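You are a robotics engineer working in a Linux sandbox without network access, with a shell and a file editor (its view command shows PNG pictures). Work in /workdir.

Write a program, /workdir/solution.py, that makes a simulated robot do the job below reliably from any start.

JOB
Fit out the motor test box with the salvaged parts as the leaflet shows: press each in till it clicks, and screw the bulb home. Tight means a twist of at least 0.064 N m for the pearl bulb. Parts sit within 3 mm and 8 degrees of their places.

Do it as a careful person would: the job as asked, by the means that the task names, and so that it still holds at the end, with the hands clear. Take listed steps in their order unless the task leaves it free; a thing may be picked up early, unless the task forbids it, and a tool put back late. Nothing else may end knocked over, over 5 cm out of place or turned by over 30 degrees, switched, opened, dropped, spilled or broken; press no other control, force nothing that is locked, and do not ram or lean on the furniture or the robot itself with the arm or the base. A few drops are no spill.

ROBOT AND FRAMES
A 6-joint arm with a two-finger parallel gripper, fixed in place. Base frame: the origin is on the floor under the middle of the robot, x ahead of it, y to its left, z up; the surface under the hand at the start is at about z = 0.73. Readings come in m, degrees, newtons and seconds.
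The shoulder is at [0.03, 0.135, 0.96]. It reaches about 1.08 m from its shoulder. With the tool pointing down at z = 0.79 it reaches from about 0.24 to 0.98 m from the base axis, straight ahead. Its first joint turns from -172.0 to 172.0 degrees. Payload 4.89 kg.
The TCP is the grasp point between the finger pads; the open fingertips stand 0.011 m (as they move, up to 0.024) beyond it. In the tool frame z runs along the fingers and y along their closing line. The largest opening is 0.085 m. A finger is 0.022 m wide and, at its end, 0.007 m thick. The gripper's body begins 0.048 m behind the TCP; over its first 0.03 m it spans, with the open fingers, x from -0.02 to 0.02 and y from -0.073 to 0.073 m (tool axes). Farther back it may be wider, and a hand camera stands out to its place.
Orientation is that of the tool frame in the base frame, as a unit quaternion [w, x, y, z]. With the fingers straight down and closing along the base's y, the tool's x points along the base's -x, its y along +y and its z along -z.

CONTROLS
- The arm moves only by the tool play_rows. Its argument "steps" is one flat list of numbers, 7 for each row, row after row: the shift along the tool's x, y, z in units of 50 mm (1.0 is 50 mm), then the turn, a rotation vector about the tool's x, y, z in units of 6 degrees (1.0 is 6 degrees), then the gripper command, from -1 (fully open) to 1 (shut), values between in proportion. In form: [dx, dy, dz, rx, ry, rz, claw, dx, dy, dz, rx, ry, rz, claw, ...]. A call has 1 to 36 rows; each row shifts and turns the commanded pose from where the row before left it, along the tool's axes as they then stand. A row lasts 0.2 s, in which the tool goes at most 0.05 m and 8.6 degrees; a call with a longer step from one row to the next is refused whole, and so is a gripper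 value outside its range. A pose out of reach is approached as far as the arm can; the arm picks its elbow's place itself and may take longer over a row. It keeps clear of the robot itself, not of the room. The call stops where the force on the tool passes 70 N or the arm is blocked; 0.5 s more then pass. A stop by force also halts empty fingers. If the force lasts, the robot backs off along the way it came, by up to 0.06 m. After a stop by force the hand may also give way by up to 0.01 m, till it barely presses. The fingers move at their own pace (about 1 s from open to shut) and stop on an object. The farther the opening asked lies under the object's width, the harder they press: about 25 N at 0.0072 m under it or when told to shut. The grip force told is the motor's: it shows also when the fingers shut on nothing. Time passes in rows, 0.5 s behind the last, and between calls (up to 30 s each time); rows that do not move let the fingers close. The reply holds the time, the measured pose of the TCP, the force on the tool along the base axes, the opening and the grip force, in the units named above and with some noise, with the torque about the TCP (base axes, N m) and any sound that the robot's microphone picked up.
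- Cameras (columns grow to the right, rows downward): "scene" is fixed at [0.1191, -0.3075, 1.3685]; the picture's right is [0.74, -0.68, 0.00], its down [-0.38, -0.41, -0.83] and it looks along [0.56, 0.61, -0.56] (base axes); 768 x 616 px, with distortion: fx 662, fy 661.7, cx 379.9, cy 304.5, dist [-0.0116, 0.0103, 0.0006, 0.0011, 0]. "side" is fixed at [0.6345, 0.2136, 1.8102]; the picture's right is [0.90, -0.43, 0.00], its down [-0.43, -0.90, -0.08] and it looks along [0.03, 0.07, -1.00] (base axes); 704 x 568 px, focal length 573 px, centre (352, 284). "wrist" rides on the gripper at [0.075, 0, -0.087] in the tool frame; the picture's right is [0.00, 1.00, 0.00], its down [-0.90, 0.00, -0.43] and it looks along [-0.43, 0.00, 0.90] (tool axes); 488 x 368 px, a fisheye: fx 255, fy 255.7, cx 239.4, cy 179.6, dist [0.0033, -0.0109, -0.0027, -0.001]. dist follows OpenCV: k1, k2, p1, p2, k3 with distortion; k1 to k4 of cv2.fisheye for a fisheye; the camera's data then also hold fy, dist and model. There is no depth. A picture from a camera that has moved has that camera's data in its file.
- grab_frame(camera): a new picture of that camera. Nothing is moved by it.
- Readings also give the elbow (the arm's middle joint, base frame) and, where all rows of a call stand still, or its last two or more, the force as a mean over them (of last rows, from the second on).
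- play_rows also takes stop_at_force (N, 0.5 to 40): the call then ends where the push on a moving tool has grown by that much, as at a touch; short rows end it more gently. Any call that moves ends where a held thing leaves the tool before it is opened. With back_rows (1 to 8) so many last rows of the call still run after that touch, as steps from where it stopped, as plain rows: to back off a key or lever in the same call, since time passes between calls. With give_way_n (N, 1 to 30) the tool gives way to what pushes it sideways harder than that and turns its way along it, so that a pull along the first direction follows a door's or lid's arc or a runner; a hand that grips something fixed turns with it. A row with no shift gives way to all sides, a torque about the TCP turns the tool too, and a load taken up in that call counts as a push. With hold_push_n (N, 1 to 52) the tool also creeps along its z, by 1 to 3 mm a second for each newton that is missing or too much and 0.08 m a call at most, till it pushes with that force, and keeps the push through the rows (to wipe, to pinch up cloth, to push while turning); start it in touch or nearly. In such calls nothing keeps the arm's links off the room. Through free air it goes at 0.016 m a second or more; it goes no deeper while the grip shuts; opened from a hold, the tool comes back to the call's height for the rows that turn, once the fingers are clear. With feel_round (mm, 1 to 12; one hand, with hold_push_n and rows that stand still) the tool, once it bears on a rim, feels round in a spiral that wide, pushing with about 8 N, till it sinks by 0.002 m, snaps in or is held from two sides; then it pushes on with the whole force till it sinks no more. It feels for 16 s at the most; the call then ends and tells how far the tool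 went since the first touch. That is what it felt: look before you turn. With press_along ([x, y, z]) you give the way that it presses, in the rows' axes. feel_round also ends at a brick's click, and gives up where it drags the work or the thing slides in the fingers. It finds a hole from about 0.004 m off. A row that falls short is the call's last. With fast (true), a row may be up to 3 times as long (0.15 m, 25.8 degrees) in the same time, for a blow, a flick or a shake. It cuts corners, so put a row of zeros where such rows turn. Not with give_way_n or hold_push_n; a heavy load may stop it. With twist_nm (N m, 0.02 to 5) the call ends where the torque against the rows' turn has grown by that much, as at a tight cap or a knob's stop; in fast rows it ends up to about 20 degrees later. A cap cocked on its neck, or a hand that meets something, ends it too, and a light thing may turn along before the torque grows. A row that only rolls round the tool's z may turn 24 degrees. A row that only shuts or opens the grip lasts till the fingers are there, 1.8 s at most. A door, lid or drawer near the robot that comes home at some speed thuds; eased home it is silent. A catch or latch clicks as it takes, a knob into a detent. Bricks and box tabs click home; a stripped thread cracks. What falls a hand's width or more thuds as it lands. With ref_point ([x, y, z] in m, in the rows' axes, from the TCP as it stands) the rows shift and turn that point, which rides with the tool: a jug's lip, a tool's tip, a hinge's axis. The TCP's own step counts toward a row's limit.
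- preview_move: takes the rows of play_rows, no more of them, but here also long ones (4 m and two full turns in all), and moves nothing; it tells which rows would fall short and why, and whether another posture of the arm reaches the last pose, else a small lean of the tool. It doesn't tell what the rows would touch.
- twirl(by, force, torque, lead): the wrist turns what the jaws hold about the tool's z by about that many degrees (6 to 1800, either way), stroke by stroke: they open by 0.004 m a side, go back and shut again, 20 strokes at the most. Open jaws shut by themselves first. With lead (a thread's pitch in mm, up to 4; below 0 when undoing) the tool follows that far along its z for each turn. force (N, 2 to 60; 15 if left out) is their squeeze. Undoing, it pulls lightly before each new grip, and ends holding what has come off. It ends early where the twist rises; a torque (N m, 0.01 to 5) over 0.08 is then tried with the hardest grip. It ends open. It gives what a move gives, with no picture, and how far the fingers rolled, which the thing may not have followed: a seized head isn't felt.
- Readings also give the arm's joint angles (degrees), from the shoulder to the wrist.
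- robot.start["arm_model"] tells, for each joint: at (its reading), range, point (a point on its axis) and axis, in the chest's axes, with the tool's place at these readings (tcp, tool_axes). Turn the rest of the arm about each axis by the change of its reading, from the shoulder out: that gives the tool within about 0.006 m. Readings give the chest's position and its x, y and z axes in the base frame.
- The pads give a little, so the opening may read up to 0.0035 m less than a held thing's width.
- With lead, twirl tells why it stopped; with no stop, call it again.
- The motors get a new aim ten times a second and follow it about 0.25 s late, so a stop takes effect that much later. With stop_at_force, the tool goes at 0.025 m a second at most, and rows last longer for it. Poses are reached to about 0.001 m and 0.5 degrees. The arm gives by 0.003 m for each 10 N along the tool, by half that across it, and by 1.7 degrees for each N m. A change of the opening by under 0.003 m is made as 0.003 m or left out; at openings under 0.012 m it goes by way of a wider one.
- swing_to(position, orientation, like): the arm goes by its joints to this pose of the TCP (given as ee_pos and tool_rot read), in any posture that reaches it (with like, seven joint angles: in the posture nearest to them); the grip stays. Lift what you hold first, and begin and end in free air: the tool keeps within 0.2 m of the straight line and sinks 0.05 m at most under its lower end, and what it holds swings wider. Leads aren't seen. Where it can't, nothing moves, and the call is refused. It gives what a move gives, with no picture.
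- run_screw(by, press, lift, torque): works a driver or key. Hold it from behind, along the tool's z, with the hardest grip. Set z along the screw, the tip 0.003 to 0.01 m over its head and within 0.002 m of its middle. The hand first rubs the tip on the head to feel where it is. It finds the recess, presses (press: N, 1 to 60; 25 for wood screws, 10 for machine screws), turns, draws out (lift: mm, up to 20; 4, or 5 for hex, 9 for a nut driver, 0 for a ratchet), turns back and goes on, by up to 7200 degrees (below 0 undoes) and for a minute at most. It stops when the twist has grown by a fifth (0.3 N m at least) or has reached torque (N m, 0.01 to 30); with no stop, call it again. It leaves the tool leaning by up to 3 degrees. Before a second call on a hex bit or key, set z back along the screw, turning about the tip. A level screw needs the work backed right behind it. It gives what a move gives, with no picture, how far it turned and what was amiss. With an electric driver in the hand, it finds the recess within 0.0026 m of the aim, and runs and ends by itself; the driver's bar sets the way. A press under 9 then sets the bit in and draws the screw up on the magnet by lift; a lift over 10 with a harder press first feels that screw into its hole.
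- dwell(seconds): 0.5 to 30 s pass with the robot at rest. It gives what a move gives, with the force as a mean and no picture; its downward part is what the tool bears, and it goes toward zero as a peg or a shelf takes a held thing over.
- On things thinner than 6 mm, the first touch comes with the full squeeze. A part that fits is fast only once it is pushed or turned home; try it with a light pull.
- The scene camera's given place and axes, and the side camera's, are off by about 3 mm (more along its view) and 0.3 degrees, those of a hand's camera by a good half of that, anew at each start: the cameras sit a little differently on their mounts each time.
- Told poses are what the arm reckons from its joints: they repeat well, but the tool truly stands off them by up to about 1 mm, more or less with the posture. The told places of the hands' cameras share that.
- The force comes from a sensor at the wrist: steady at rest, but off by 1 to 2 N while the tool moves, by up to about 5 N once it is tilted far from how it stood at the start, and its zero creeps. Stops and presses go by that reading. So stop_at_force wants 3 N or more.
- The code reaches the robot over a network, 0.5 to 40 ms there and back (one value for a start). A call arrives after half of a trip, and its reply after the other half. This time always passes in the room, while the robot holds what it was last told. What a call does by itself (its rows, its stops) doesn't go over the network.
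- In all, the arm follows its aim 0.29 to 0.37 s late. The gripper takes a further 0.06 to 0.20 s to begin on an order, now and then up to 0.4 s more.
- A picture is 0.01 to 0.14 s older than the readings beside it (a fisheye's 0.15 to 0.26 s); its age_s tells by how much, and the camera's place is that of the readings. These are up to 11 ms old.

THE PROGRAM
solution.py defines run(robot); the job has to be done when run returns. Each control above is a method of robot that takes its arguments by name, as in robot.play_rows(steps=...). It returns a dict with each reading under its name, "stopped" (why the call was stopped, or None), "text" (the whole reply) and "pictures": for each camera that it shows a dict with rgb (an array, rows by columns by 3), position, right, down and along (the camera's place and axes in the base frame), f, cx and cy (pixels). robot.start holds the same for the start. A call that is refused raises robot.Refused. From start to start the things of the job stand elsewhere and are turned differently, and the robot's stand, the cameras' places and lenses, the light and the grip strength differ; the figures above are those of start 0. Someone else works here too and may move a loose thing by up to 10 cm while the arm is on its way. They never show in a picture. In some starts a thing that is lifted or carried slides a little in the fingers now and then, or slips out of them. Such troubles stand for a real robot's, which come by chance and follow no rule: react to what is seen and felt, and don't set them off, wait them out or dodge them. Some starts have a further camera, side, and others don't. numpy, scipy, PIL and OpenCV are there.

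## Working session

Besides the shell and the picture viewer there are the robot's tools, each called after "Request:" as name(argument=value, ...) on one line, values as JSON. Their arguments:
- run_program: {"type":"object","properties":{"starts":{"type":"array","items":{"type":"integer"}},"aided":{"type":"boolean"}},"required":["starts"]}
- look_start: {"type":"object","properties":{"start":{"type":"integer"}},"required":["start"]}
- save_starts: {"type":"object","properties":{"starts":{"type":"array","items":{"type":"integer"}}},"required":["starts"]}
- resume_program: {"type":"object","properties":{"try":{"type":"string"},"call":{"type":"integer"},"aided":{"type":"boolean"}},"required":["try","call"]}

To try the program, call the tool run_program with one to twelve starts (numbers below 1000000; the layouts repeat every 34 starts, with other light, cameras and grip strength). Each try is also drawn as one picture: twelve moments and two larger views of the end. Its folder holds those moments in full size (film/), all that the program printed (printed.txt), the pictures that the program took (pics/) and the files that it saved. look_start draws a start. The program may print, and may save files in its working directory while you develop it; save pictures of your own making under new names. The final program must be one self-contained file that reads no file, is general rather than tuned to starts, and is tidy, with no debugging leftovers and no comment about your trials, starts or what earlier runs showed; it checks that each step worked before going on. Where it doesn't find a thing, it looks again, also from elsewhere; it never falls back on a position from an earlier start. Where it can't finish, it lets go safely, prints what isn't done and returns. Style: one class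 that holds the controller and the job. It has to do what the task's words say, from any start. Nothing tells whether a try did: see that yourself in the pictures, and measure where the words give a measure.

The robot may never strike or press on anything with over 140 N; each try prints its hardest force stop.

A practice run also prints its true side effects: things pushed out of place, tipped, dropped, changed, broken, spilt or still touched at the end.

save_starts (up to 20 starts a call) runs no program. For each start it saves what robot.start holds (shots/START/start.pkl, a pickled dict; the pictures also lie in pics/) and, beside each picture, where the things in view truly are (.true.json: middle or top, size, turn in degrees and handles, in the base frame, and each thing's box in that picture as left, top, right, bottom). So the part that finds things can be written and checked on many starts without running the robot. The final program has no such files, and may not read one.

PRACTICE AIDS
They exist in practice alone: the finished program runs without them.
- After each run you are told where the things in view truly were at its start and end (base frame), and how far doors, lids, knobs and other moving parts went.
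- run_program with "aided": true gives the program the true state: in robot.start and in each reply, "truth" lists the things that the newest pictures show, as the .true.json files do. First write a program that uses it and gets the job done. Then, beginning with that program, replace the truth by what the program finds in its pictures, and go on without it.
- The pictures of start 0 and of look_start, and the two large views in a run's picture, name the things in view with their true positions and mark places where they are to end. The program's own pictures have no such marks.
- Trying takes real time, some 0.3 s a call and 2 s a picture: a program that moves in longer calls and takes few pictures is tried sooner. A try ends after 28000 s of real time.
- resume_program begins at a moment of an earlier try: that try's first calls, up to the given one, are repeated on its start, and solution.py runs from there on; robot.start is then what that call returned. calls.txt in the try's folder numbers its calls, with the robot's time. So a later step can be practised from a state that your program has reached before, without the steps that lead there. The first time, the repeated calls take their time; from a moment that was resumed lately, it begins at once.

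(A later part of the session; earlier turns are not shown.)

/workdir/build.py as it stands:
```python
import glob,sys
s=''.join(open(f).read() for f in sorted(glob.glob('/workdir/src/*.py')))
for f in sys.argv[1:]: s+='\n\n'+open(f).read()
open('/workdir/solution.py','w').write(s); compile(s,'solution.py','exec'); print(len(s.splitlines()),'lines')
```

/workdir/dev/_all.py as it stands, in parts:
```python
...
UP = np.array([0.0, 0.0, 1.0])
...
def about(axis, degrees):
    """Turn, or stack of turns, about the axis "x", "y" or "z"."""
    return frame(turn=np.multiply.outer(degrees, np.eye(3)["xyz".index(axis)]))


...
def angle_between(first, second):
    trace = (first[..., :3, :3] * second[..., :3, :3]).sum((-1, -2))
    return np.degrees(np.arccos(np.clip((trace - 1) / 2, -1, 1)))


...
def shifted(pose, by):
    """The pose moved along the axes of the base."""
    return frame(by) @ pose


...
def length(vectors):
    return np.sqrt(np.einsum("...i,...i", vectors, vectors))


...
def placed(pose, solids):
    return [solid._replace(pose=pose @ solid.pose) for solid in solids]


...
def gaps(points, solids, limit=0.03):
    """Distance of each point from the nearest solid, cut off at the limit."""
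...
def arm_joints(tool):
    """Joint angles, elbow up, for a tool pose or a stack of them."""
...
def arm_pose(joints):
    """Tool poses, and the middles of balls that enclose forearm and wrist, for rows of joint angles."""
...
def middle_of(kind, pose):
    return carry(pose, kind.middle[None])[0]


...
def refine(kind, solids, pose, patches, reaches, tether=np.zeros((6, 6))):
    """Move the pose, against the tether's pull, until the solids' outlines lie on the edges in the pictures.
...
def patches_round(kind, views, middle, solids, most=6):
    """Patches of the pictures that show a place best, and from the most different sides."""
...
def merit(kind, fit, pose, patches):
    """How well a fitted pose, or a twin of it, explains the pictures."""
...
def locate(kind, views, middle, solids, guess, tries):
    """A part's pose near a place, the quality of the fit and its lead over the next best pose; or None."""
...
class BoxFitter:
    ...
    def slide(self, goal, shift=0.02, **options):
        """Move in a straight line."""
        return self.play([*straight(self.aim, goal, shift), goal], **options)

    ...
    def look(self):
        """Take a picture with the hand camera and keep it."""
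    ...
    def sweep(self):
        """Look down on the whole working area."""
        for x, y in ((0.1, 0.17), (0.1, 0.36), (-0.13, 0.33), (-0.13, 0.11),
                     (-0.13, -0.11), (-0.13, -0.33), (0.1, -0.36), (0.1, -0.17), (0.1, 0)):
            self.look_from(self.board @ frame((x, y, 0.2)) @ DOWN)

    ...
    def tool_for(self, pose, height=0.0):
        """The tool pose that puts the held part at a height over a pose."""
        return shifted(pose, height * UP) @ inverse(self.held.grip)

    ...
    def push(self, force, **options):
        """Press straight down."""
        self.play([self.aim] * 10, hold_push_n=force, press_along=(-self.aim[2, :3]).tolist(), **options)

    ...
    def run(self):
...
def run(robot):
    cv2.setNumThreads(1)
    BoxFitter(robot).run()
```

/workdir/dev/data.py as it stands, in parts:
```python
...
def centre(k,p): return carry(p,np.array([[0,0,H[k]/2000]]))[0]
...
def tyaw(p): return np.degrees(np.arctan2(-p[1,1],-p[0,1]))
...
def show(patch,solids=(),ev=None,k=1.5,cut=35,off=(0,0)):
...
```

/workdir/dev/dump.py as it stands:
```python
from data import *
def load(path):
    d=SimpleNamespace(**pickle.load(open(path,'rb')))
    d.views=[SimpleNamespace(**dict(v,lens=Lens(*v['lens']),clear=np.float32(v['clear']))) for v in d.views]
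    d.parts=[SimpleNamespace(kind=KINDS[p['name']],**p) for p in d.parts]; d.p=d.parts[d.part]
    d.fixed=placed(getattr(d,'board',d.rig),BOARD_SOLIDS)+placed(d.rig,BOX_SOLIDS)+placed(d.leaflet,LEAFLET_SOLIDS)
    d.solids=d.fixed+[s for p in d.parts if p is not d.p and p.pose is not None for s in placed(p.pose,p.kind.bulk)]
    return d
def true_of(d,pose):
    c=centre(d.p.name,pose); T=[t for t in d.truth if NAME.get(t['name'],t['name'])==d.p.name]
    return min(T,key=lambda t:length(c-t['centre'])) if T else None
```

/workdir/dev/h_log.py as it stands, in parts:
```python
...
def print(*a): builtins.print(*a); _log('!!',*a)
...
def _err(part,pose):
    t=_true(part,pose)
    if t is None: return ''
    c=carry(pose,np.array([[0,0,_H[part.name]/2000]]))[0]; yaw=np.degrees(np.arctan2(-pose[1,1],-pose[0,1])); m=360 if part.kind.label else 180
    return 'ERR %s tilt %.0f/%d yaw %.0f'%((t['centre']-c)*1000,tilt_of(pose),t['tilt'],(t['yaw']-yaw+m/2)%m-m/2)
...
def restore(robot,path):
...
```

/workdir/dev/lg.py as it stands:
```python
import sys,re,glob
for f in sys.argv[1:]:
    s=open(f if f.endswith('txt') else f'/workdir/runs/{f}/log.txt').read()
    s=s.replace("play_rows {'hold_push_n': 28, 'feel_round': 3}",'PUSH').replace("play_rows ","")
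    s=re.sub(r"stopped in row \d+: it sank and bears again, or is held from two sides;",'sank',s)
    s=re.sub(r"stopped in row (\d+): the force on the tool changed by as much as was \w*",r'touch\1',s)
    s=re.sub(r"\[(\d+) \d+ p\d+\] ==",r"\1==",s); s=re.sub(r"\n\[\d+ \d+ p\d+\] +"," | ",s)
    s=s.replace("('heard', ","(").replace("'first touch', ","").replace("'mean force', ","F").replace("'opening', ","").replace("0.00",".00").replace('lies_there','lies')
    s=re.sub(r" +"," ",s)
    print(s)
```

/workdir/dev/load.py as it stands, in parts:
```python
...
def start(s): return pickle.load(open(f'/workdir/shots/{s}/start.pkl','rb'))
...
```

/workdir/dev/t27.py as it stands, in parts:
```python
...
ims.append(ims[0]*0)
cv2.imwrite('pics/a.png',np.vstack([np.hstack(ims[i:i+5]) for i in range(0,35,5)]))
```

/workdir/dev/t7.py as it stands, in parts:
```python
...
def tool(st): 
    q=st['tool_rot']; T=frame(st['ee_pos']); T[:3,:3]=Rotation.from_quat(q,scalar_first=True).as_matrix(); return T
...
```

View /workdir/runs/015_start34/film.png

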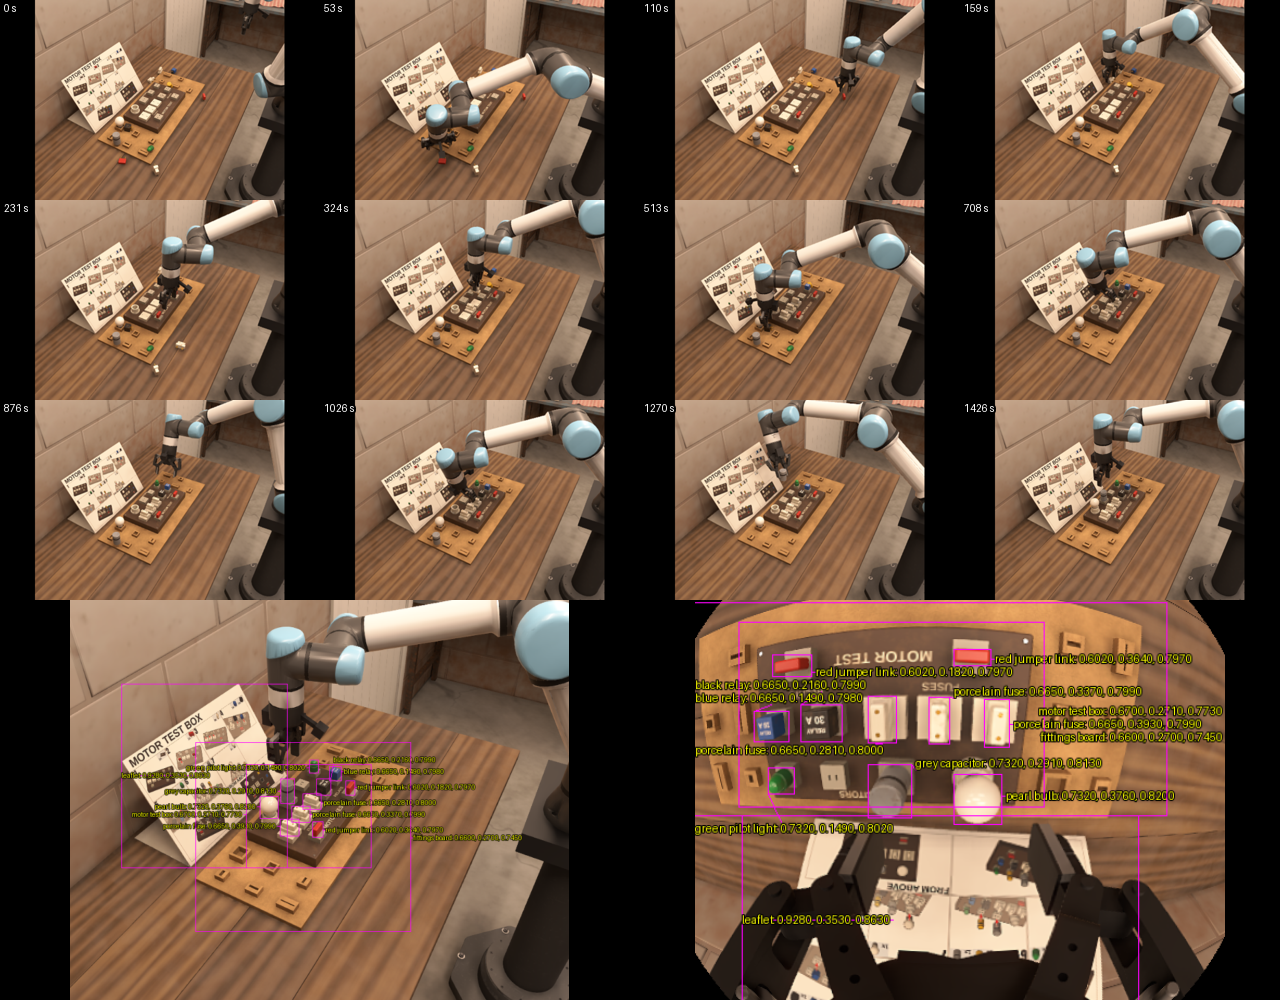

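```bash
cd /workdir && cat > dev/an.py <<'E'
# show only the steps with anomalies
import sys,subprocess,glob,re,os
for d in sorted(sum([glob.glob(f'/workdir/runs/{a}*') for a in sys.argv[1:]],[])):
    if not os.path.exists(d+'/log.txt'): continue
    s=subprocess.run(['python3','/workdir/dev/lg.py',d+'/log.txt'],capture_output=True,text=True).stdout
    for l in s.splitlines():
        l=re.sub(r" \| !! (not done: \[\]|sim).*","",l)
        if re.search(r"!!|blocked|None|False|press_home|clear_way|hold_push|thud|sweep.*measure",l) or l.count('PUSH')>l.count('snap'):
            l=re.sub(r"(lies True q\S+ shift \S+) ERR[^|]*",r"\1 ",l)
            l=l.replace('the held thing left the tool; the commanded pose is','LEFT').replace('now the measured one','').replace("{'stop_at_force': ","s{")
            print(d.split('start')[1],l)
E
python3 dev/an.py 015 | grep -v "it was not found" | grep -v "^34 \(26\|86\|102\|149\|308\|641\|672\)"
```

```text
10 89== fuse | measure 3 views q0.63 lead 100 at [-224.2 144.3 13.8] ERR [-0.2 0. -0.6] tilt 98/98 yaw -1 | pick -> socket worth -0.64 width 36 lean 68,30 | lies True q0.40 shift 0.5 | s{15} stopped in row 4: LEFT (.0016) | !! fuse: it slipped out of the fingers
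10 105== fuse | sweep | missing after survey [] | measure 3 views q0.65 lead 100 at [-215.3 118.6 13.7] ERR [-0.4 0.7 -0.5] tilt 98/98 yaw 3 | pick -> socket worth -0.67 width 36 lean 68,30 | lies True q0.39 shift 0.6 | in hand q0.47 shift 0.2 ERR [ 0.4 -0.1 -0.8] tilt 0/0 yaw -1 | PUSH sank ('snap') ([-.0001, .0016, -0.0121]) (F[-0.85, 3.02, 10.84]) (0.036) | lies True q0.40 shift 0.2 
14 193== pilot light | measure 4 views q0.61 lead 24 at [-131.5 132.8 12.7] ERR [ 0.5 -0.1 0.1] tilt 0/0 yaw 7 | pick -> socket worth 0.53 width 24 lean 0,0 | lies True q0.53 shift 0.1 | in hand q0.54 shift 0.7 ERR [ 0. -0.9 -0.3] tilt 0/1 yaw 7 | PUSH sank ([.0001, .0032, -.0008]) (F[-1.1, -0.95, 9.19]) (0.0235) | in hand q0.53 shift 0.7 ERR [ 0.6 -0.6 -0.1] tilt 3/5 yaw 5 | {'hold_push_n': 28} (F[-4.72, 0.46, 23.37]) (0.0235) | in hand q0.50 shift 1.0 ERR [ 0. -0.3 0.7] tilt 0/3 yaw 5 | {'hold_push_n': 28, 'feel_round': 5} sank ('snap') ([.0004, .0005, -0.0119]) (F[1.7, 1.25, 11.18]) (0.0235) | lies True q0.57 shift 0.2 
14 245== grey capacitor | measure 3 views q0.63 lead 6 at [101.3 337. 0.4] ERR [ 0.6 -0.3 0.4] tilt 0/0 yaw -4 | pick -> socket worth 0.93 width 34 lean 30,30 | lies True q0.48 shift 0.2 | in hand q0.50 shift 0.3 ERR [-0.8 -0.4 0.4] tilt 0/0 yaw -4 | PUSH sank ([-.0003, -.0023, -.0012]) (F[-0.56, 2.04, 8.96]) (0.0339) | in hand q0.53 shift 0.3 ERR [-0.1 -0.2 0.2] tilt 3/3 yaw -4 | s{15} touch2 (0.0339) | {'hold_push_n': 28} (F[-2.9, 1.6, 23.08]) (0.0339) | in hand q0.52 shift 0.3 ERR [-0.1 -0. -0.5] tilt 1/0 yaw -4 | {'hold_push_n': 28, 'feel_round': 5} sank ([-.0013, -.0014, -.0041]) (F[-0.68, 1.45, 8.64]) (0.0339) | in hand q0.54 shift 0.4 ERR [ 0.2 -0.1 0.2] tilt 3/3 yaw -4 
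14 274== grey capacitor | box True [-0.1 -0. 0.2] -.00 | measure 3 views q0.59 lead 0 at [60.4 19.2 54.9] ERR [ 0.7 -0.5 0.7] tilt 0/3 yaw -4 | press_home | s{4} touch11 (0.0) | {'hold_push_n': 28} ('snap') (F[-0.3, 1.0, 20.93]) (0.0) | lies True q0.48 shift 0.1 
2 242== yellow capacitor | measure 4 views q0.61 lead 5 at [ 131.4 -205. 11.9] ERR [0.6 0. 0.4] tilt 0/0 yaw 7 | pick -> socket worth 1.11 width 26 lean 0,0 | lies True q0.43 shift 0.5 | in hand q0.52 shift 2.5 ERR [-0.2 0.6 -0.2] tilt 0/0 yaw 7 | PUSH sank ([-.0018, -.0009, -.0003]) (F[-0.6, 0.09, 8.08]) (0.0256) | in hand q0.53 shift 2.3 ERR [0.1 1. 0.7] tilt 3/3 yaw 8 
2 296== grey capacitor | measure 4 views q0.62 lead 10 at [149.4 322.1 0.1] ERR [-0.1 0. 0.1] tilt 0/0 yaw 5 | pick -> socket worth 1.11 width 34 lean 0,0 | lies True q0.58 shift 0.6 | in hand q0.57 shift 0.9 ERR [ 0.1 0.1 -0.2] tilt 0/0 yaw 5 | PUSH sank ([.0001, .0024, -.0005]) (F[-0.88, -0.98, 7.33]) (0.0335) | in hand q0.49 shift 1.2 ERR [-0.3 0.3 -0.8] tilt 3/3 yaw 5 
2 321== grey capacitor | box True [-0.2 -0.1 0.2] 0.01 | measure 4 views q0.59 lead 9 at [61.5 19.6 61.7] ERR [0.6 0.1 0.4] tilt 42/42 yaw -4 | pick -> socket worth 1.02 width 34 lean 20,23 | lies True q0.51 shift 0.1 | in hand q0.46 shift 0.5 ERR [ 0.3 0.2 -0.3] tilt 0/0 yaw -6 | PUSH sank ([-.0026, -.0007, -.0008]) (F[-1.29, 0.6, 7.53]) (0.0335) | in hand q0.43 shift 1.4 ERR [-0.3 -0.1 -0.7] tilt 3/4 yaw -6 
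27 174== black relay | measure 3 views q0.61 lead 83 at [ 9.9 177.1 26.6] ERR [ 0.7 0.7 -1.2] tilt 90/90 yaw 1 | pick -> table worth -0.44 width 29 lean 7,7 | lies True q0.55 shift 0.3 | s{6} touch3 (0.0353) | !! black relay: the fingers met something
34 612== grey capacitor | measure 3 views q0.57 lead 6 at [ 35.1 304.1 12.1] ERR [ 0.3 -0.5 0.2] tilt 0/0 yaw 7 | pick -> socket worth 1.11 width 34 lean 0,0 | lies True q0.41 shift 0.6 | in hand q0.47 shift 0.8 ERR [-0.2 0.1 0. ] tilt 0/0 yaw 7 | PUSH sank ([.0002, .0027, -.0006]) (F[-1.88, -0.68, 7.95]) (0.0336) | in hand q0.42 shift 1.0 ERR [ 0.4 -0.5 0.3] tilt 3/3 yaw 8 | {'hold_push_n': 28} (F[-5.89, -0.77, 21.86]) (0.0336) | in hand q0.41 shift 0.7 ERR [-0. 0.2 0.8] tilt 0/1 yaw 7 | {'hold_push_n': 28, 'feel_round': 5} sank ([.0027, .0025, -.0024]) (F[-0.54, -0.44, 9.45]) (0.0336) | in hand q0.42 shift 0.6 ERR [ 0. -0.2 0.9] tilt 4/4 yaw 7 
34 742== bulb | measure 3 views q0.50 lead 31 at [ 61.4 105.3 62.3] ERR [ 0.7 0.4 -0.8] tilt 0/0 yaw 1 | screw_home | twirl {'by': 1440, 'force': 15, 'torque': 0.075, 'lead': 3.6} the twist at the wrist rose to the torque asked for (F[-0.56, 0.56, 0.37]) (0.0636) ('gers rolled', 714.0) | twirl {'by': 1440, 'force': 15, 'torque': 0.12, 'lead': 3.6} the twist at the wrist rose to the torque asked for (F[-0.35, -0.03, 0.14]) (0.0647) ('gers rolled', 0.0) | lies True q0.41 shift 0.5 | !! not done: ['yellow capacitor']
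41 106== fuse | measure 3 views q0.62 lead 100 at [-227.2 264.1 13.9] ERR [ 0.4 -0.5 -1.1] tilt 98/98 yaw -1 | pick -> socket worth -0.64 width 36 lean 68,30 | lies True q0.43 shift 0.1 | in hand q0.47 shift 1.2 ERR [-0.1 -2.1 -0.3] tilt 0/4 yaw 0 | PUSH sank ([.0003, .0054, -.0071]) (F[-3.41, 1.24, 9.08]) (0.0361) | in hand q0.41 shift 5.0 ERR [-0.2 -2. 0.4] tilt 3/7 yaw 0 ERR [-0.2 0.4 -4. ] tilt 3/7 yaw 0 | s{5} touch2 (0.0361) | {'hold_push_n': 28} (F[-6.03, 0.71, 21.01]) (0.0361) | in hand q0.30 shift 1.9 ERR [-0.8 1.1 -3.2] tilt 1/5 yaw 0 | {'hold_push_n': 28, 'feel_round': 5} ([-.0001, -.0022, -.0032]) (F[-1.67, 1.31, 7.69]) (0.0361) | in hand q0.34 shift 7.7 ERR [-0.4 3.9 -3.6] tilt 3/1 yaw -0 ERR [ -0.5 6. -11.1] tilt 3/1 yaw -0 | !! fuse: it did not go into its socket | put_aside
41 270== pilot light | measure 3 views q0.62 lead 76 at [-83.2 252.1 23.9] ERR [ 0.4 -0.3 -0.2] tilt 89/90 yaw -0 | pick -> table worth -0.62 width 24 lean 15,15 | lies True q0.51 shift 0.2 | s{15} stopped in row 3: LEFT (0.0) | !! pilot light: it slipped out of the fingers
41 286== pilot light | sweep | missing after survey [] | measure 3 views q0.63 lead 45 at [-85.2 251.5 24.1] ERR [ 0.3 -0.4 -0.2] tilt 89/90 yaw 0 | pick -> table worth -0.62 width 24 lean 11,15 | lies True q0.52 shift 0.2 
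41 352== yellow capacitor | measure 4 views q0.59 lead 13 at [ 43. -190.7 12. ] ERR [ 0.5 -0.3 0.1] tilt 0/0 yaw 7 | pick -> socket worth 1.11 width 26 lean 0,0 | lies True q0.55 shift 0.5 | in hand q0.52 shift 1.5 ERR [-0.7 -0.8 -0. ] tilt 0/0 yaw 7 | PUSH sank ([-.0015, -.0006, -.0002]) (F[-0.41, 0.16, 8.04]) (0.026) | in hand q0.51 shift 2.1 ERR [-0.5 -0.9 0.4] tilt 3/3 yaw 7 
43 173== blue relay | measure 3 views q0.63 lead 100 at [ 79.1 -360.1 12.5] ERR [-0.2 -0.1 -0.8] tilt 90/90 yaw 1 | pick -> socket worth 0.16 width 23 lean 45,45 | lies False q0.01 shift 0.0 ERR [-55.2 -26.1 -0.8] tilt 90/90 yaw 1 | !! blue relay: it has moved
43 185== blue relay | measure 3 views None | missing after survey [] | measure 3 views q0.64 lead 100 at [ 24.2 -386.4 12.7] ERR [-0.4 -0. -0.8] tilt 90/90 yaw 0 | pick -> socket worth 0.13 width 23 lean 45,45 | lies True q0.47 shift 0.1 | in hand q0.50 shift 0.9 ERR [0.7 0.3 0.3] tilt 0/1 yaw -0 | PUSH sank ('snap') ([-.0005, .0001, -.0091]) (F[-0.58, 0.1, 9.75]) (0.0228) | lies True q0.66 shift 0.2 
5 150== fuse | measure 3 views q0.63 lead 100 at [ 148.2 -311.1 0.4] ERR [ 0.1 0.2 -0.5] tilt 0/0 yaw 0 | pick -> socket worth 0.81 width 20 lean 0,0 | lies True q0.46 shift 0.4 | in hand q0.50 shift 5.1 ERR [-0.4 0.5 -5.3] tilt 0/1 yaw 1 ERR [ 0.6 0.5 -0.3] tilt 0/1 yaw 1 | !! fuse: it has turned between the fingers | put_aside | s{4} touch12 (0.0147)
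5 174== fuse | measure 3 views None | missing after survey [] | measure 3 views q0.69 lead 100 at [-225.1 -349. 13.9] ERR [ 0.5 -0.2 -0.7] tilt 98/98 yaw 1 | pick -> socket worth -0.77 width 36 lean 38,60 | lies True q0.63 shift 0.6 | in hand q0.54 shift 0.4 ERR [-0.1 -0.1 0.7] tilt 0/0 yaw 0 | PUSH sank ('snap') ([-.0005, .0012, -0.011]) (F[-1.46, 2.54, 11.07]) (0.036) | lies True q0.51 shift 0.3 
5 305== grey capacitor | measure 3 views q0.65 lead 55 at [-47.1 264.4 29.1] ERR [-0.9 0.3 0.3] tilt 90/90 yaw -0 | pick -> socket worth -0.47 width 34 lean 47,45 | lies True q0.55 shift 0.1 | in hand q0.44 shift 2.7 ERR [0.2 0. 0.7] tilt 0/1 yaw 6 | PUSH ([-.003, .0023, -.0025]) (F[0.25, 1.26, 7.79]) (0.0336) | in hand q0.49 shift 0.9 ERR [-0.1 0. 1.5] tilt 4/7 yaw 9 
8 178== pilot light | measure 3 views q0.63 lead 13 at [-199.7 257.4 0.4] ERR [-0.5 -0. -0.7] tilt 0/0 yaw -1 | pick -> socket worth 0.53 width 24 lean 0,0 | lies False q.00 shift 0.0 ERR [-33.5 81. -11.7] tilt 0/90 yaw 5 | !! pilot light: it has moved
8 189== pilot light | measure 3 views None | missing after survey [] | measure 3 views q0.63 lead 24 at [-251.6 351.7 12.2] ERR [-0.3 0.2 -0.6] tilt 90/90 yaw -0 | pick -> socket worth -0.35 width 24 lean 52,38 | lies True q0.49 shift 0.2 | in hand q0.48 shift 0.1 ERR [-0.8 1. -1.2] tilt 0/0 yaw -4 | PUSH sank ('snap') ([.0012, .001, -0.0146]) (F[-0.2, 0.85, 11.34]) (0.0238) | lies True q0.58 shift 0.6 
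8 218== yellow capacitor | measure 4 views q0.59 lead 12 at [ 131.1 -173. 11.8] ERR [-0.4 0.4 -0.1] tilt 0/0 yaw 6 | pick -> socket worth 1.11 width 26 lean 0,0 | lies True q0.51 shift 0.1 | in hand q0.53 shift 1.6 ERR [-0. -0.3 -0.5] tilt 0/0 yaw 7 | PUSH sank ([-.0003, .0019, -.0003]) (F[-1.58, -1.02, 8.93]) (0.0256) | in hand q0.51 shift 2.0 ERR [-0.1 -0.3 0.4] tilt 3/3 yaw 7 
8 242== yellow capacitor | box True [ 0. -0.2 0.3] -0.07 | measure 5 views None | missing after survey [] | measure 3 views q0.62 lead 11 at [171.7 -71.7 24.1] ERR [-0. 0.2 -0.2] tilt 89/89 yaw -1 | pick -> table worth -0.30 width 26 lean 13,15 | lies True q0.47 shift 0.3 | s{4} touch12 (0.0252)
```

```bash
cd /workdir && export OMP_NUM_THREADS=1 OPENBLAS_NUM_THREADS=1 && grep -h "blocked" runs/01[2-5]*/log.txt | cut -c1-200; ls runs/015_start34 | head -20; sed -n 36,48p runs/015_start34/calls.txt | cut -c1-250; cat > dev/t28.py <<'E'
from dump import *
d=load(sorted(glob.glob('runs/015_start34/hand_*.pkl'))[0])
t=shifted(d.tool,-.04*UP)
j=arm_joints(t); print(np.degrees(j)); print(t)
b=arm_pose(j[None])[1][0]; print(b); print(gaps(b,d.solids,1)-.058)
print(start(0)['arm_model'])
E
python3 dev/t28.py
```

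```text
[44 80 p18]       play_rows {'hold_push_n': 28, 'feel_round': 3} stopped in row 10: the arm was blocked (forearm on something outside); ('heard', 'snap') ('first touch', [-0.0009, -0.0001, -0.0133]) (
[44 88 p18]       play_rows {'hold_push_n': 28, 'feel_round': 3} stopped in row 10: the arm was blocked (forearm on something outside); ('heard', 'snap') ('first touch', [0.0004, -0.0003, -0.0122]) ('
adv_026.pkl
adv_047.pkl
adv_069.pkl
adv_086.pkl
adv_102.pkl
adv_149.pkl
adv_175.pkl
adv_201.pkl
adv_223.pkl
adv_244.pkl
adv_262.pkl
adv_284.pkl
adv_308.pkl
adv_332.pkl
adv_361.pkl
adv_388.pkl
adv_415.pkl
adv_442.pkl
adv_470.pkl
adv_499.pkl
36 68.3 s grab_frame
37 70.8 s play_rows
38 72.4 s play_rows
39 74.8 s play_rows
40 81.5 s play_rows
41 81.5 s grab_frame
42 83.1 s play_rows
43 84.4 s play_rows
44 88.1 s play_rows
45 89.8 s play_rows
46 91.3 s play_rows
47 91.3 s grab_frame
48 92.9 s play_rows
[ 34.154   54.9616 116.6698 234.9795 121.0989  14.8086]
[[-0.3841 -0.0006  0.9233  0.5805]
 [ 0.0039  1.      0.0022  0.364 ]
 [-0.9233  0.0044 -0.3841  0.8126]
 [ 0.      0.      0.      1.    ]]
[[0.3881 0.2226 0.8744]
 [0.381  0.2178 0.9325]
 [0.3739 0.213  0.9907]
 [0.3668 0.2082 1.0489]
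 [0.3574 0.2018 1.1264]
 [0.348  0.1954 1.204 ]
 [0.4092 0.2067 0.8162]
 [0.3896 0.2357 0.8162]
 [0.3671 0.2688 0.8162]
 [0.3446 0.3019 0.8162]
 [0.3107 0.332  0.7938]
 [0.3237 0.3408 0.8251]
 [0.3404 0.3521 0.8653]
 [0.334  0.3634 0.9152]
 [0.3663 0.3635 0.9017]
 [0.4032 0.3636 0.8863]
 [0.4402 0.3637 0.871 ]]
[0.0867 0.1449 0.2031 0.2612 0.3363 0.4088 0.0285 0.0285 0.0285 0.0285 0.0062 0.0375 0.0777 0.1275 0.1141 0.0987 0.0833]
{'at': [12.7, 7.08, 0.0, 98.85, 105.98, 90.0, 12.7], 'range': [[-170.0, 170.0], [-95.0, 112.0], [0.0, 0.0], [2.0, 164.0], [-66.0, 273.0], [-170.0, 170.0], [-175.0, 175.0]], 'point': [[0.06, 0.0, 0.0], [0.0297, 0.1346, 0.0], [0.0297, 0.1346, 0.0], [0.1095, 0.0183, 0.4218], [0.4773, 0.1012, 0.3142], [0.4493, 0.2251, 0.3142], [0.547, 0.2471, 0.2143]], 'axis': [[0.0, 0.0, 1.0], [-0.2199, 0.9755, 0.0], [0.0, 0.0, 0.0], [-0.2199, 0.9755, 0.0], [0.2199, -0.9755, 0.0], [-0.9755, -0.2199, -0.0008], [0.0008, 0.0002, -1.0]], 'slides': [False, False, False, False, False, False, False], 'tcp': [0.5471, 0.2471, 0.0722], 'tool_axes': [[-1.0, -0.0001, -0.0008], [-0.0001, 1.0, 0.0002], [0.0008, 0.0002, -1.0]]}
```

```bash
cd /workdir && export OMP_NUM_THREADS=1 OPENBLAS_NUM_THREADS=1 && cat > dev/t29.py <<'E'
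from dump import *
rows=[]
for f in sorted(glob.glob('runs/01[235]*/meas_*.pkl')):
    d=load(f); k=d.p.kind
    if not k.round or k.screws or d.p.pose is None or len(d.views)<2: continue
    t=true_of(d,d.p.pose)
    if t is None or t['tilt']>3 or length(centre(d.p.name,d.p.pose)-t['centre'])>.01 or t['centre'][2]>.79: continue
    fit=locate(k,d.views,middle_of(k,d.p.pose),d.solids,d.p.pose,10)
    patches=patches_round(k,d.views,middle_of(k,fit.pose),d.solids)
    b=refine(k,k.body,fit.pose,patches,(2,1.5,1.5))
    e=(t['yaw']-tyaw(b.pose)); true=b.pose@about('z',e)
    sp=np.arange(-21,22,3); m=np.array([merit(k,b,true@about('z',a),patches) for a in sp])
    print(f[5:],d.p.name[:4],len(d.views),'lead %.0f err %.0f'%(fit.lead,(tyaw(fit.pose)-t['yaw']+90)%180-90),'best',sp[m.argmax()],np.round(m-m.max()).astype(int))
    if abs((tyaw(fit.pose)-t['yaw']+90)%180-90)>4 and fit.lead>5:
        ims=[show(p,placed(true,k.body+k.pins),k=1.6,cut=40,off=o) for p,o in zip(patches,b.offsets)][:5]
        rows.append(np.hstack(ims+[0*ims[0]]*(5-len(ims))))
cv2.imwrite('pics/a.png',np.vstack(rows[:5])[...,::-1])
E
python3 dev/t29.py
```

```text
012_start18/meas_203.pkl yell 4 lead 16 err 1 best -3 [-27 -21 -18 -21 -10  -6   0  -1  -5  -2  -7  -8 -15 -30 -30]
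012_start18/meas_226.pkl grey 4 lead 4 err -4 best 0 [-11 -11  -7  -5  -2  -1  -2   0  -4  -6 -10 -11 -10  -9 -10]
012_start6/meas_232.pkl pilo 4 lead 12 err -1 best 0 [-28 -28 -24 -20 -11  -5  -1   0  -2  -7 -12 -13 -14 -14 -15]
013_start34/meas_319.pkl grey 4 lead 5 err 6 best 3 [-16 -19 -18  -9 -10  -6  -9  -6   0  -3  -4 -11 -14  -8  -9]
013_start35/meas_256.pkl pilo 5 lead 20 err 0 best 3 [-47 -44 -41 -36 -27 -14  -5  -1   0  -2 -10 -12 -18 -22 -25]
013_start35/meas_309.pkl grey 4 lead 4 err 4 best -3 [-23 -14 -12  -9  -5  -9   0  -1  -1  -4 -14 -10 -14 -18 -17]
013_start41/meas_835.pkl yell 5 lead 11 err 0 best 3 [-21 -22 -15  -8  -9  -7 -12  -8   0  -3 -11 -18 -22 -17 -25]
013_start41/meas_858.pkl grey 4 lead 3 err 5 best 0 [-25 -24 -16 -15 -16 -10  -7   0  -3  -8 -10 -13 -14 -23 -29]
013_start43/meas_1597.pkl grey 4 lead 10 err -3 best -3 [-12 -14 -13 -14  -4  -4   0  -3 -10  -8 -15 -14 -13 -16 -10]
013_start43/meas_1638.pkl grey 4 lead 25 err 2 best 6 [-24 -26 -33 -26 -17 -13  -6  -8  -2   0  -8 -17 -29 -27 -24]
013_start43/meas_1678.pkl grey 4 lead 16 err 0 best -3 [-20 -15 -15 -18 -17  -9   0  -3  -6 -14 -21 -21 -24 -28 -28]
013_start43/meas_1717.pkl grey 4 lead 22 err 2 best 3 [-31 -34 -27 -19 -21 -14 -13  -4   0 -10 -16 -28 -28 -25 -34]
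013_start43/meas_1756.pkl grey 4 lead 16 err -1 best -3 [-30 -24 -19 -11  -3  -8   0   0  -7 -11 -31 -28 -26 -24 -23]
013_start47/meas_308.pkl yell 5 lead 5 err -2 best 0 [-12 -11  -6 -10  -5  -3  -3   0  -8  -5  -7 -11 -10 -19 -14]
013_start47/meas_333.pkl grey 5 lead 14 err -1 best 0 [-19 -27 -14 -11  -7  -2 -10   0  -4  -7  -9 -21 -15 -17 -20]
013_start58/meas_283.pkl grey 4 lead 11 err -1 best 0 [-23 -23 -20 -32 -15  -4  -2   0 -19 -12 -10 -17 -19 -34 -25]
013_start60/meas_330.pkl grey 4 lead 19 err 3 best 0 [-32 -33 -20 -22 -12 -10  -8   0  -5  -1  -4 -13 -10 -19 -19]
013_start62/meas_469.pkl pilo 4 lead 25 err 0 best 0 [-27 -27 -23 -21 -23 -14  -5   0   0  -7 -15 -24 -31 -37 -38]
015_start10/meas_353.pkl grey 4 lead 1 err -7 best -12 [ -4  -4 -11   0 -10  -1  -5 -13  -4 -12  -4  -5 -15  -4 -13]
015_start12/meas_244.pkl yell 4 lead 15 err -0 best 3 [-16 -14  -8  -4  -6  -5  -3  -1   0  -3  -8 -13 -14 -18 -21]
015_start14/meas_202.pkl pilo 4 lead 13 err 0 best -3 [-24 -19 -12  -5   0  -2   0  -2  -4 -11 -20 -29 -35 -35 -33]
015_start2/meas_251.pkl yell 4 lead 4 err -8 best -9 [ -9  -5  -4  -3   0  -3  -1  -5  -8  -5  -7  -7 -14 -17 -18]
015_start2/meas_306.pkl grey 4 lead 11 err -2 best -3 [-24 -16 -19  -8  -2  -5   0  -6  -4  -7 -17 -15 -24 -23 -25]
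015_start4/meas_288.pkl grey 5 lead 2 err 3 best 12 [-13  -4 -10  -8  -8  -9   0  -6  -3  -4  -8   0 -11  -5  -7]
015_start41/meas_361.pkl yell 4 lead 11 err -8 best -6 [-10  -8  -4  -3  -5   0  -3   0  -3  -7  -6 -11 -10 -19 -21]
015_start41/meas_442.pkl grey 5 lead 11 err -1 best -3 [-17 -12 -13 -13  -1  -2   0  -4 -14 -12 -19 -22 -28 -36 -31]
015_start43/meas_266.pkl yell 4 lead 6 err -2 best 3 [-18 -14 -12  -6  -6  -7  -4  -3   0  -4  -7  -8  -9  -9 -13]
015_start43/meas_289.pkl grey 4 lead 8 err 2 best -6 [-12 -11 -10  -6 -15   0  -2  -2  -2 -13  -5  -9 -12  -9 -19]
015_start8/meas_227.pkl yell 4 lead 15 err -5 best -9 [-14  -6  -2  -2   0  -3   0  -1  -4  -7 -11 -12 -15 -20 -23]
```

View /workdir/pics/a.png

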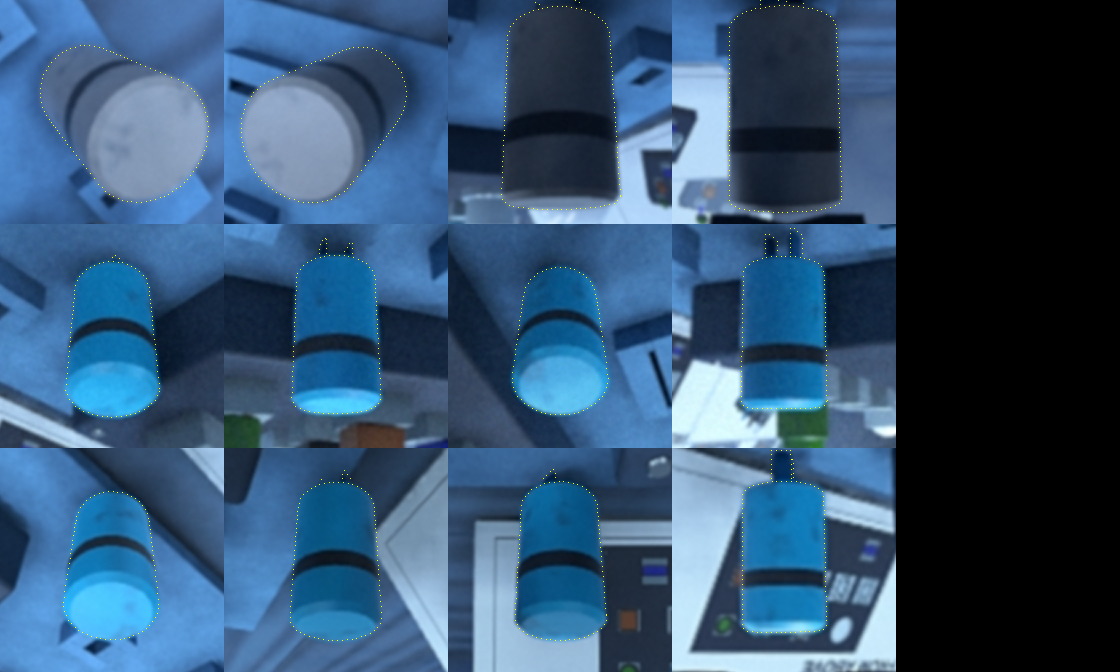

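```bash
cd /workdir && ls runs/015_start2/hand_* runs/015_start14/hand_* | tr '\n' ' '; cat dev/h_exp.py; sed -n 306,320p runs/015_start2/calls.txt
```

```text
runs/015_start14/hand_039.pkl runs/015_start14/hand_061.pkl runs/015_start14/hand_083.pkl runs/015_start14/hand_105.pkl runs/015_start14/hand_126.pkl runs/015_start14/hand_149.pkl runs/015_start14/hand_187.pkl runs/015_start14/hand_210.pkl runs/015_start14/hand_214.pkl runs/015_start14/hand_218.pkl runs/015_start14/hand_239.pkl runs/015_start14/hand_260.pkl runs/015_start14/hand_264.pkl runs/015_start14/hand_268.pkl runs/015_start14/hand_272.pkl runs/015_start14/hand_312.pkl runs/015_start2/hand_043.pkl runs/015_start2/hand_085.pkl runs/015_start2/hand_107.pkl runs/015_start2/hand_129.pkl runs/015_start2/hand_152.pkl runs/015_start2/hand_175.pkl runs/015_start2/hand_215.pkl runs/015_start2/hand_236.pkl runs/015_start2/hand_259.pkl runs/015_start2/hand_263.pkl runs/015_start2/hand_290.pkl runs/015_start2/hand_315.pkl runs/015_start2/hand_319.pkl runs/015_start2/hand_346.pkl runs/015_start2/hand_350.pkl runs/015_start2/hand_377.pkl runs/015_start2/hand_399.pkl def run(robot):
    f,p=restore(robot,'/workdir/runs/012_start6/hand_263.pkl')
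    home=min((p.home@about('z',s) for s in(0,180)),key=lambda h:angle_between(h,f.tool@p.grip))
    def h(): return ((f.tool@p.grip)[2,3]-home[2,3])*1000
    for yaw in(0,4,8,-8,12):
        line=''
        for dx,dy in((0,0),(1,0),(2,0),(0,1),(0,2),(0,-1),(0,-2)):
            g=home@frame((dx*MM,dy*MM,0),(0,0,yaw))
            f.slide(f.tool_for(g,.014)); f.slide(f.tool_for(g,.008),.002,stop_at_force=5); line+=' (%d,%d):%.1f/%.0f'%(dx,dy,h(),f.force[2])
            f.slide(f.tool_for(g,.014))
        f.look(); print(yaw,line,_err(p,f.tool@p.grip))
    for yaw,dx,dy in((15,0,0),(15,1,1),(40,.5,-1)):
        g=home@frame((dx*MM,dy*MM,0),(0,0,yaw))
        f.slide(f.tool_for(g,.014)); f.slide(f.tool_for(g,.008),.002,stop_at_force=5); z=h()*MM
        st=f.play([f.aim]*2+[f.tool_for(g@about('z',-a),z) for a in np.linspace(0,yaw+20,30)],hold_push_n=6,twist_nm=.1)
        print(yaw,st,h(),turn_of(inverse(home)@f.tool@p.grip),_R.last['ft_torque'],_R.last.get('heard')); f.look(); print(_err(p,f.tool@p.grip))
        f.slide(shifted(f.aim,.012*UP)); f.aim=f.tool
    builtins.print(' '*100)
306 623.1 s grab_frame
307 627.8 s play_rows
308 629.3 s play_rows
309 634.2 s play_rows
310 634.2 s grab_frame
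311 636.7 s play_rows
312 638.2 s play_rows
313 640.6 s play_rows
314 643.3 s play_rows
315 643.3 s grab_frame
316 645.0 s play_rows
317 646.2 s play_rows
318 654.2 s play_rows
319 654.2 s grab_frame
320 655.6 s play_rows
```

```bash
cd /workdir && cat > dev/h_exp.py <<'E'
def run(robot):
    f,p=restore(robot,'/workdir/runs/015_start2/hand_315.pkl')
    home=min((f.box@p.socket@about('z',s) for s in(0,180)),key=lambda h:angle_between(h,f.tool@p.grip))
    def h(): return ((f.tool@p.grip)[2,3]-home[2,3])*1000
    for o in(0,-10,5,-15,12,-22,-1,-9):
        g=home@about('z',o); line=''
        f.slide(f.tool_for(g,.02)); f.slide(f.tool_for(g,.013)); t0=np.array(_R.last['ft_torque'])
        f.push(12); t=np.array(_R.last['ft_torque'])-t0
        line+=' h %.1f F %s T %s %s'%(h(),_R.last['mean force'],np.round(t*1000),_R.last.get('heard'))
        f.look(); print(o,line,_err(p,f.tool@p.grip))
        if h()<4: break
        f.slide(f.tool_for(g,.02))
    builtins.print(' '*100)
E
python3 build.py dev/h_log.py dev/h_exp.py
```

```text
1786 lines
```

Request:
resume_program(try="015_start2", call=315, aided=true)

```text
start 2: the program ran to its end; ended at 694 s after 41 calls; force stops 0; side effects: tb can grey is still touched; picture: runs/016_start2/film.png
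truly, at the start (base frame, m): porcelain fuse middle [0.649, -0.18, 0.752], turned 127.0 degrees; porcelain fuse middle [0.457, 0.159, 0.75], turned -173.0 degrees; porcelain fuse middle [0.572, -0.263, 0.75], turned -89.0 degrees; black relay middle [0.651, 0.272, 0.756], turned -86.0 degrees; blue relay middle [0.769, -0.265, 0.749], turned -9.0 degrees; grey capacitor middle [0.769, 0.392, 0.764], turned 131.0 degrees; yellow capacitor middle [0.752, -0.135, 0.77], turned 55.0 degrees; green pilot light middle [0.485, 0.28, 0.765], turned 57.0 degrees; red jumper link middle [0.805, 0.369, 0.736], turned -109.0 degrees; red jumper link middle [0.436, -0.127, 0.748], turned 24.0 degrees; pearl bulb middle [0.7, 0.285, 0.778], turned -90.0 degrees; motor test box middle [0.62, 0.07, 0.773], turned -90.0 degrees; fittings board middle [0.61, 0.07, 0.745], turned -90.0 degrees; leaflet middle [0.88, 0.07, 0.863], turned -90.0 degrees
truly, at the end (base frame, m): porcelain fuse middle [0.615, 0.136, 0.8], turned -90.0 degrees; porcelain fuse middle [0.615, 0.08, 0.799], turned 90.0 degrees; porcelain fuse middle [0.615, 0.192, 0.799], turned -90.0 degrees; black relay middle [0.615, 0.015, 0.8], turned -90.0 degrees; blue relay middle [0.615, -0.052, 0.798], turned -90.0 degrees; grey capacitor middle [0.681, 0.09, 0.828], turned 86.0 degrees; yellow capacitor middle [0.682, 0.015, 0.807], turned 89.0 degrees; green pilot light middle [0.682, -0.052, 0.802], turned 90.0 degrees; red jumper link middle [0.552, -0.018, 0.797], turned 90.0 degrees; red jumper link middle [0.552, 0.164, 0.797], turned -90.0 degrees; pearl bulb middle [0.7, 0.285, 0.778], turned -90.0 degrees; motor test box middle [0.62, 0.07, 0.773], turned -90.0 degrees; fittings board middle [0.61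, 0.07, 0.745], turned -90.0 degrees; leaflet middle [0.88, 0.07, 0.863], turned -90.0 degrees
0  h 9.9 F [-1.06, -1.25, 10.29] T [ -10.  140. -130.] None ERR [-0.  -0.2  0.3] tilt 0/0 yaw 5
-10  h 10.1 F [-3.26, 0.16, 10.7] T [ 30.  10. 130.] None ERR [-0.2  0.2  0.1] tilt 0/0 yaw 5
5  h 11.1 F [-0.3, 1.6, 10.37] T [  60.    0. -160.] None ERR [-0.2  0.2  0.1] tilt 0/0 yaw 4
-15  h 11.2 F [-2.89, -0.42, 10.63] T [-50.  70. 110.] None ERR [-0.4  0.3  0. ] tilt 0/0 yaw 5
12  h 12.1 F [-3.21, 0.05, 10.79] T [-50.  60. -20.] None ERR [-0.5 -0.   0.1] tilt 0/0 yaw 5
-22  h 12.0 F [-3.07, 0.73, 10.7] T [-50. 150. -10.] None ERR [-0.2 -0.1  0.2] tilt 0/0 yaw 5
-1  h 9.8 F [-1.05, 0.76, 10.44] T [ -50.   60. -140.] None ERR [-0.5  0.1  0.4] tilt 0/0 yaw 5
-9  h 9.8 F [-2.13, 0.16, 10.51] T [-30. 120. 140.] None ERR [-0.7  0.3  0.4] tilt 0/0 yaw 5
```

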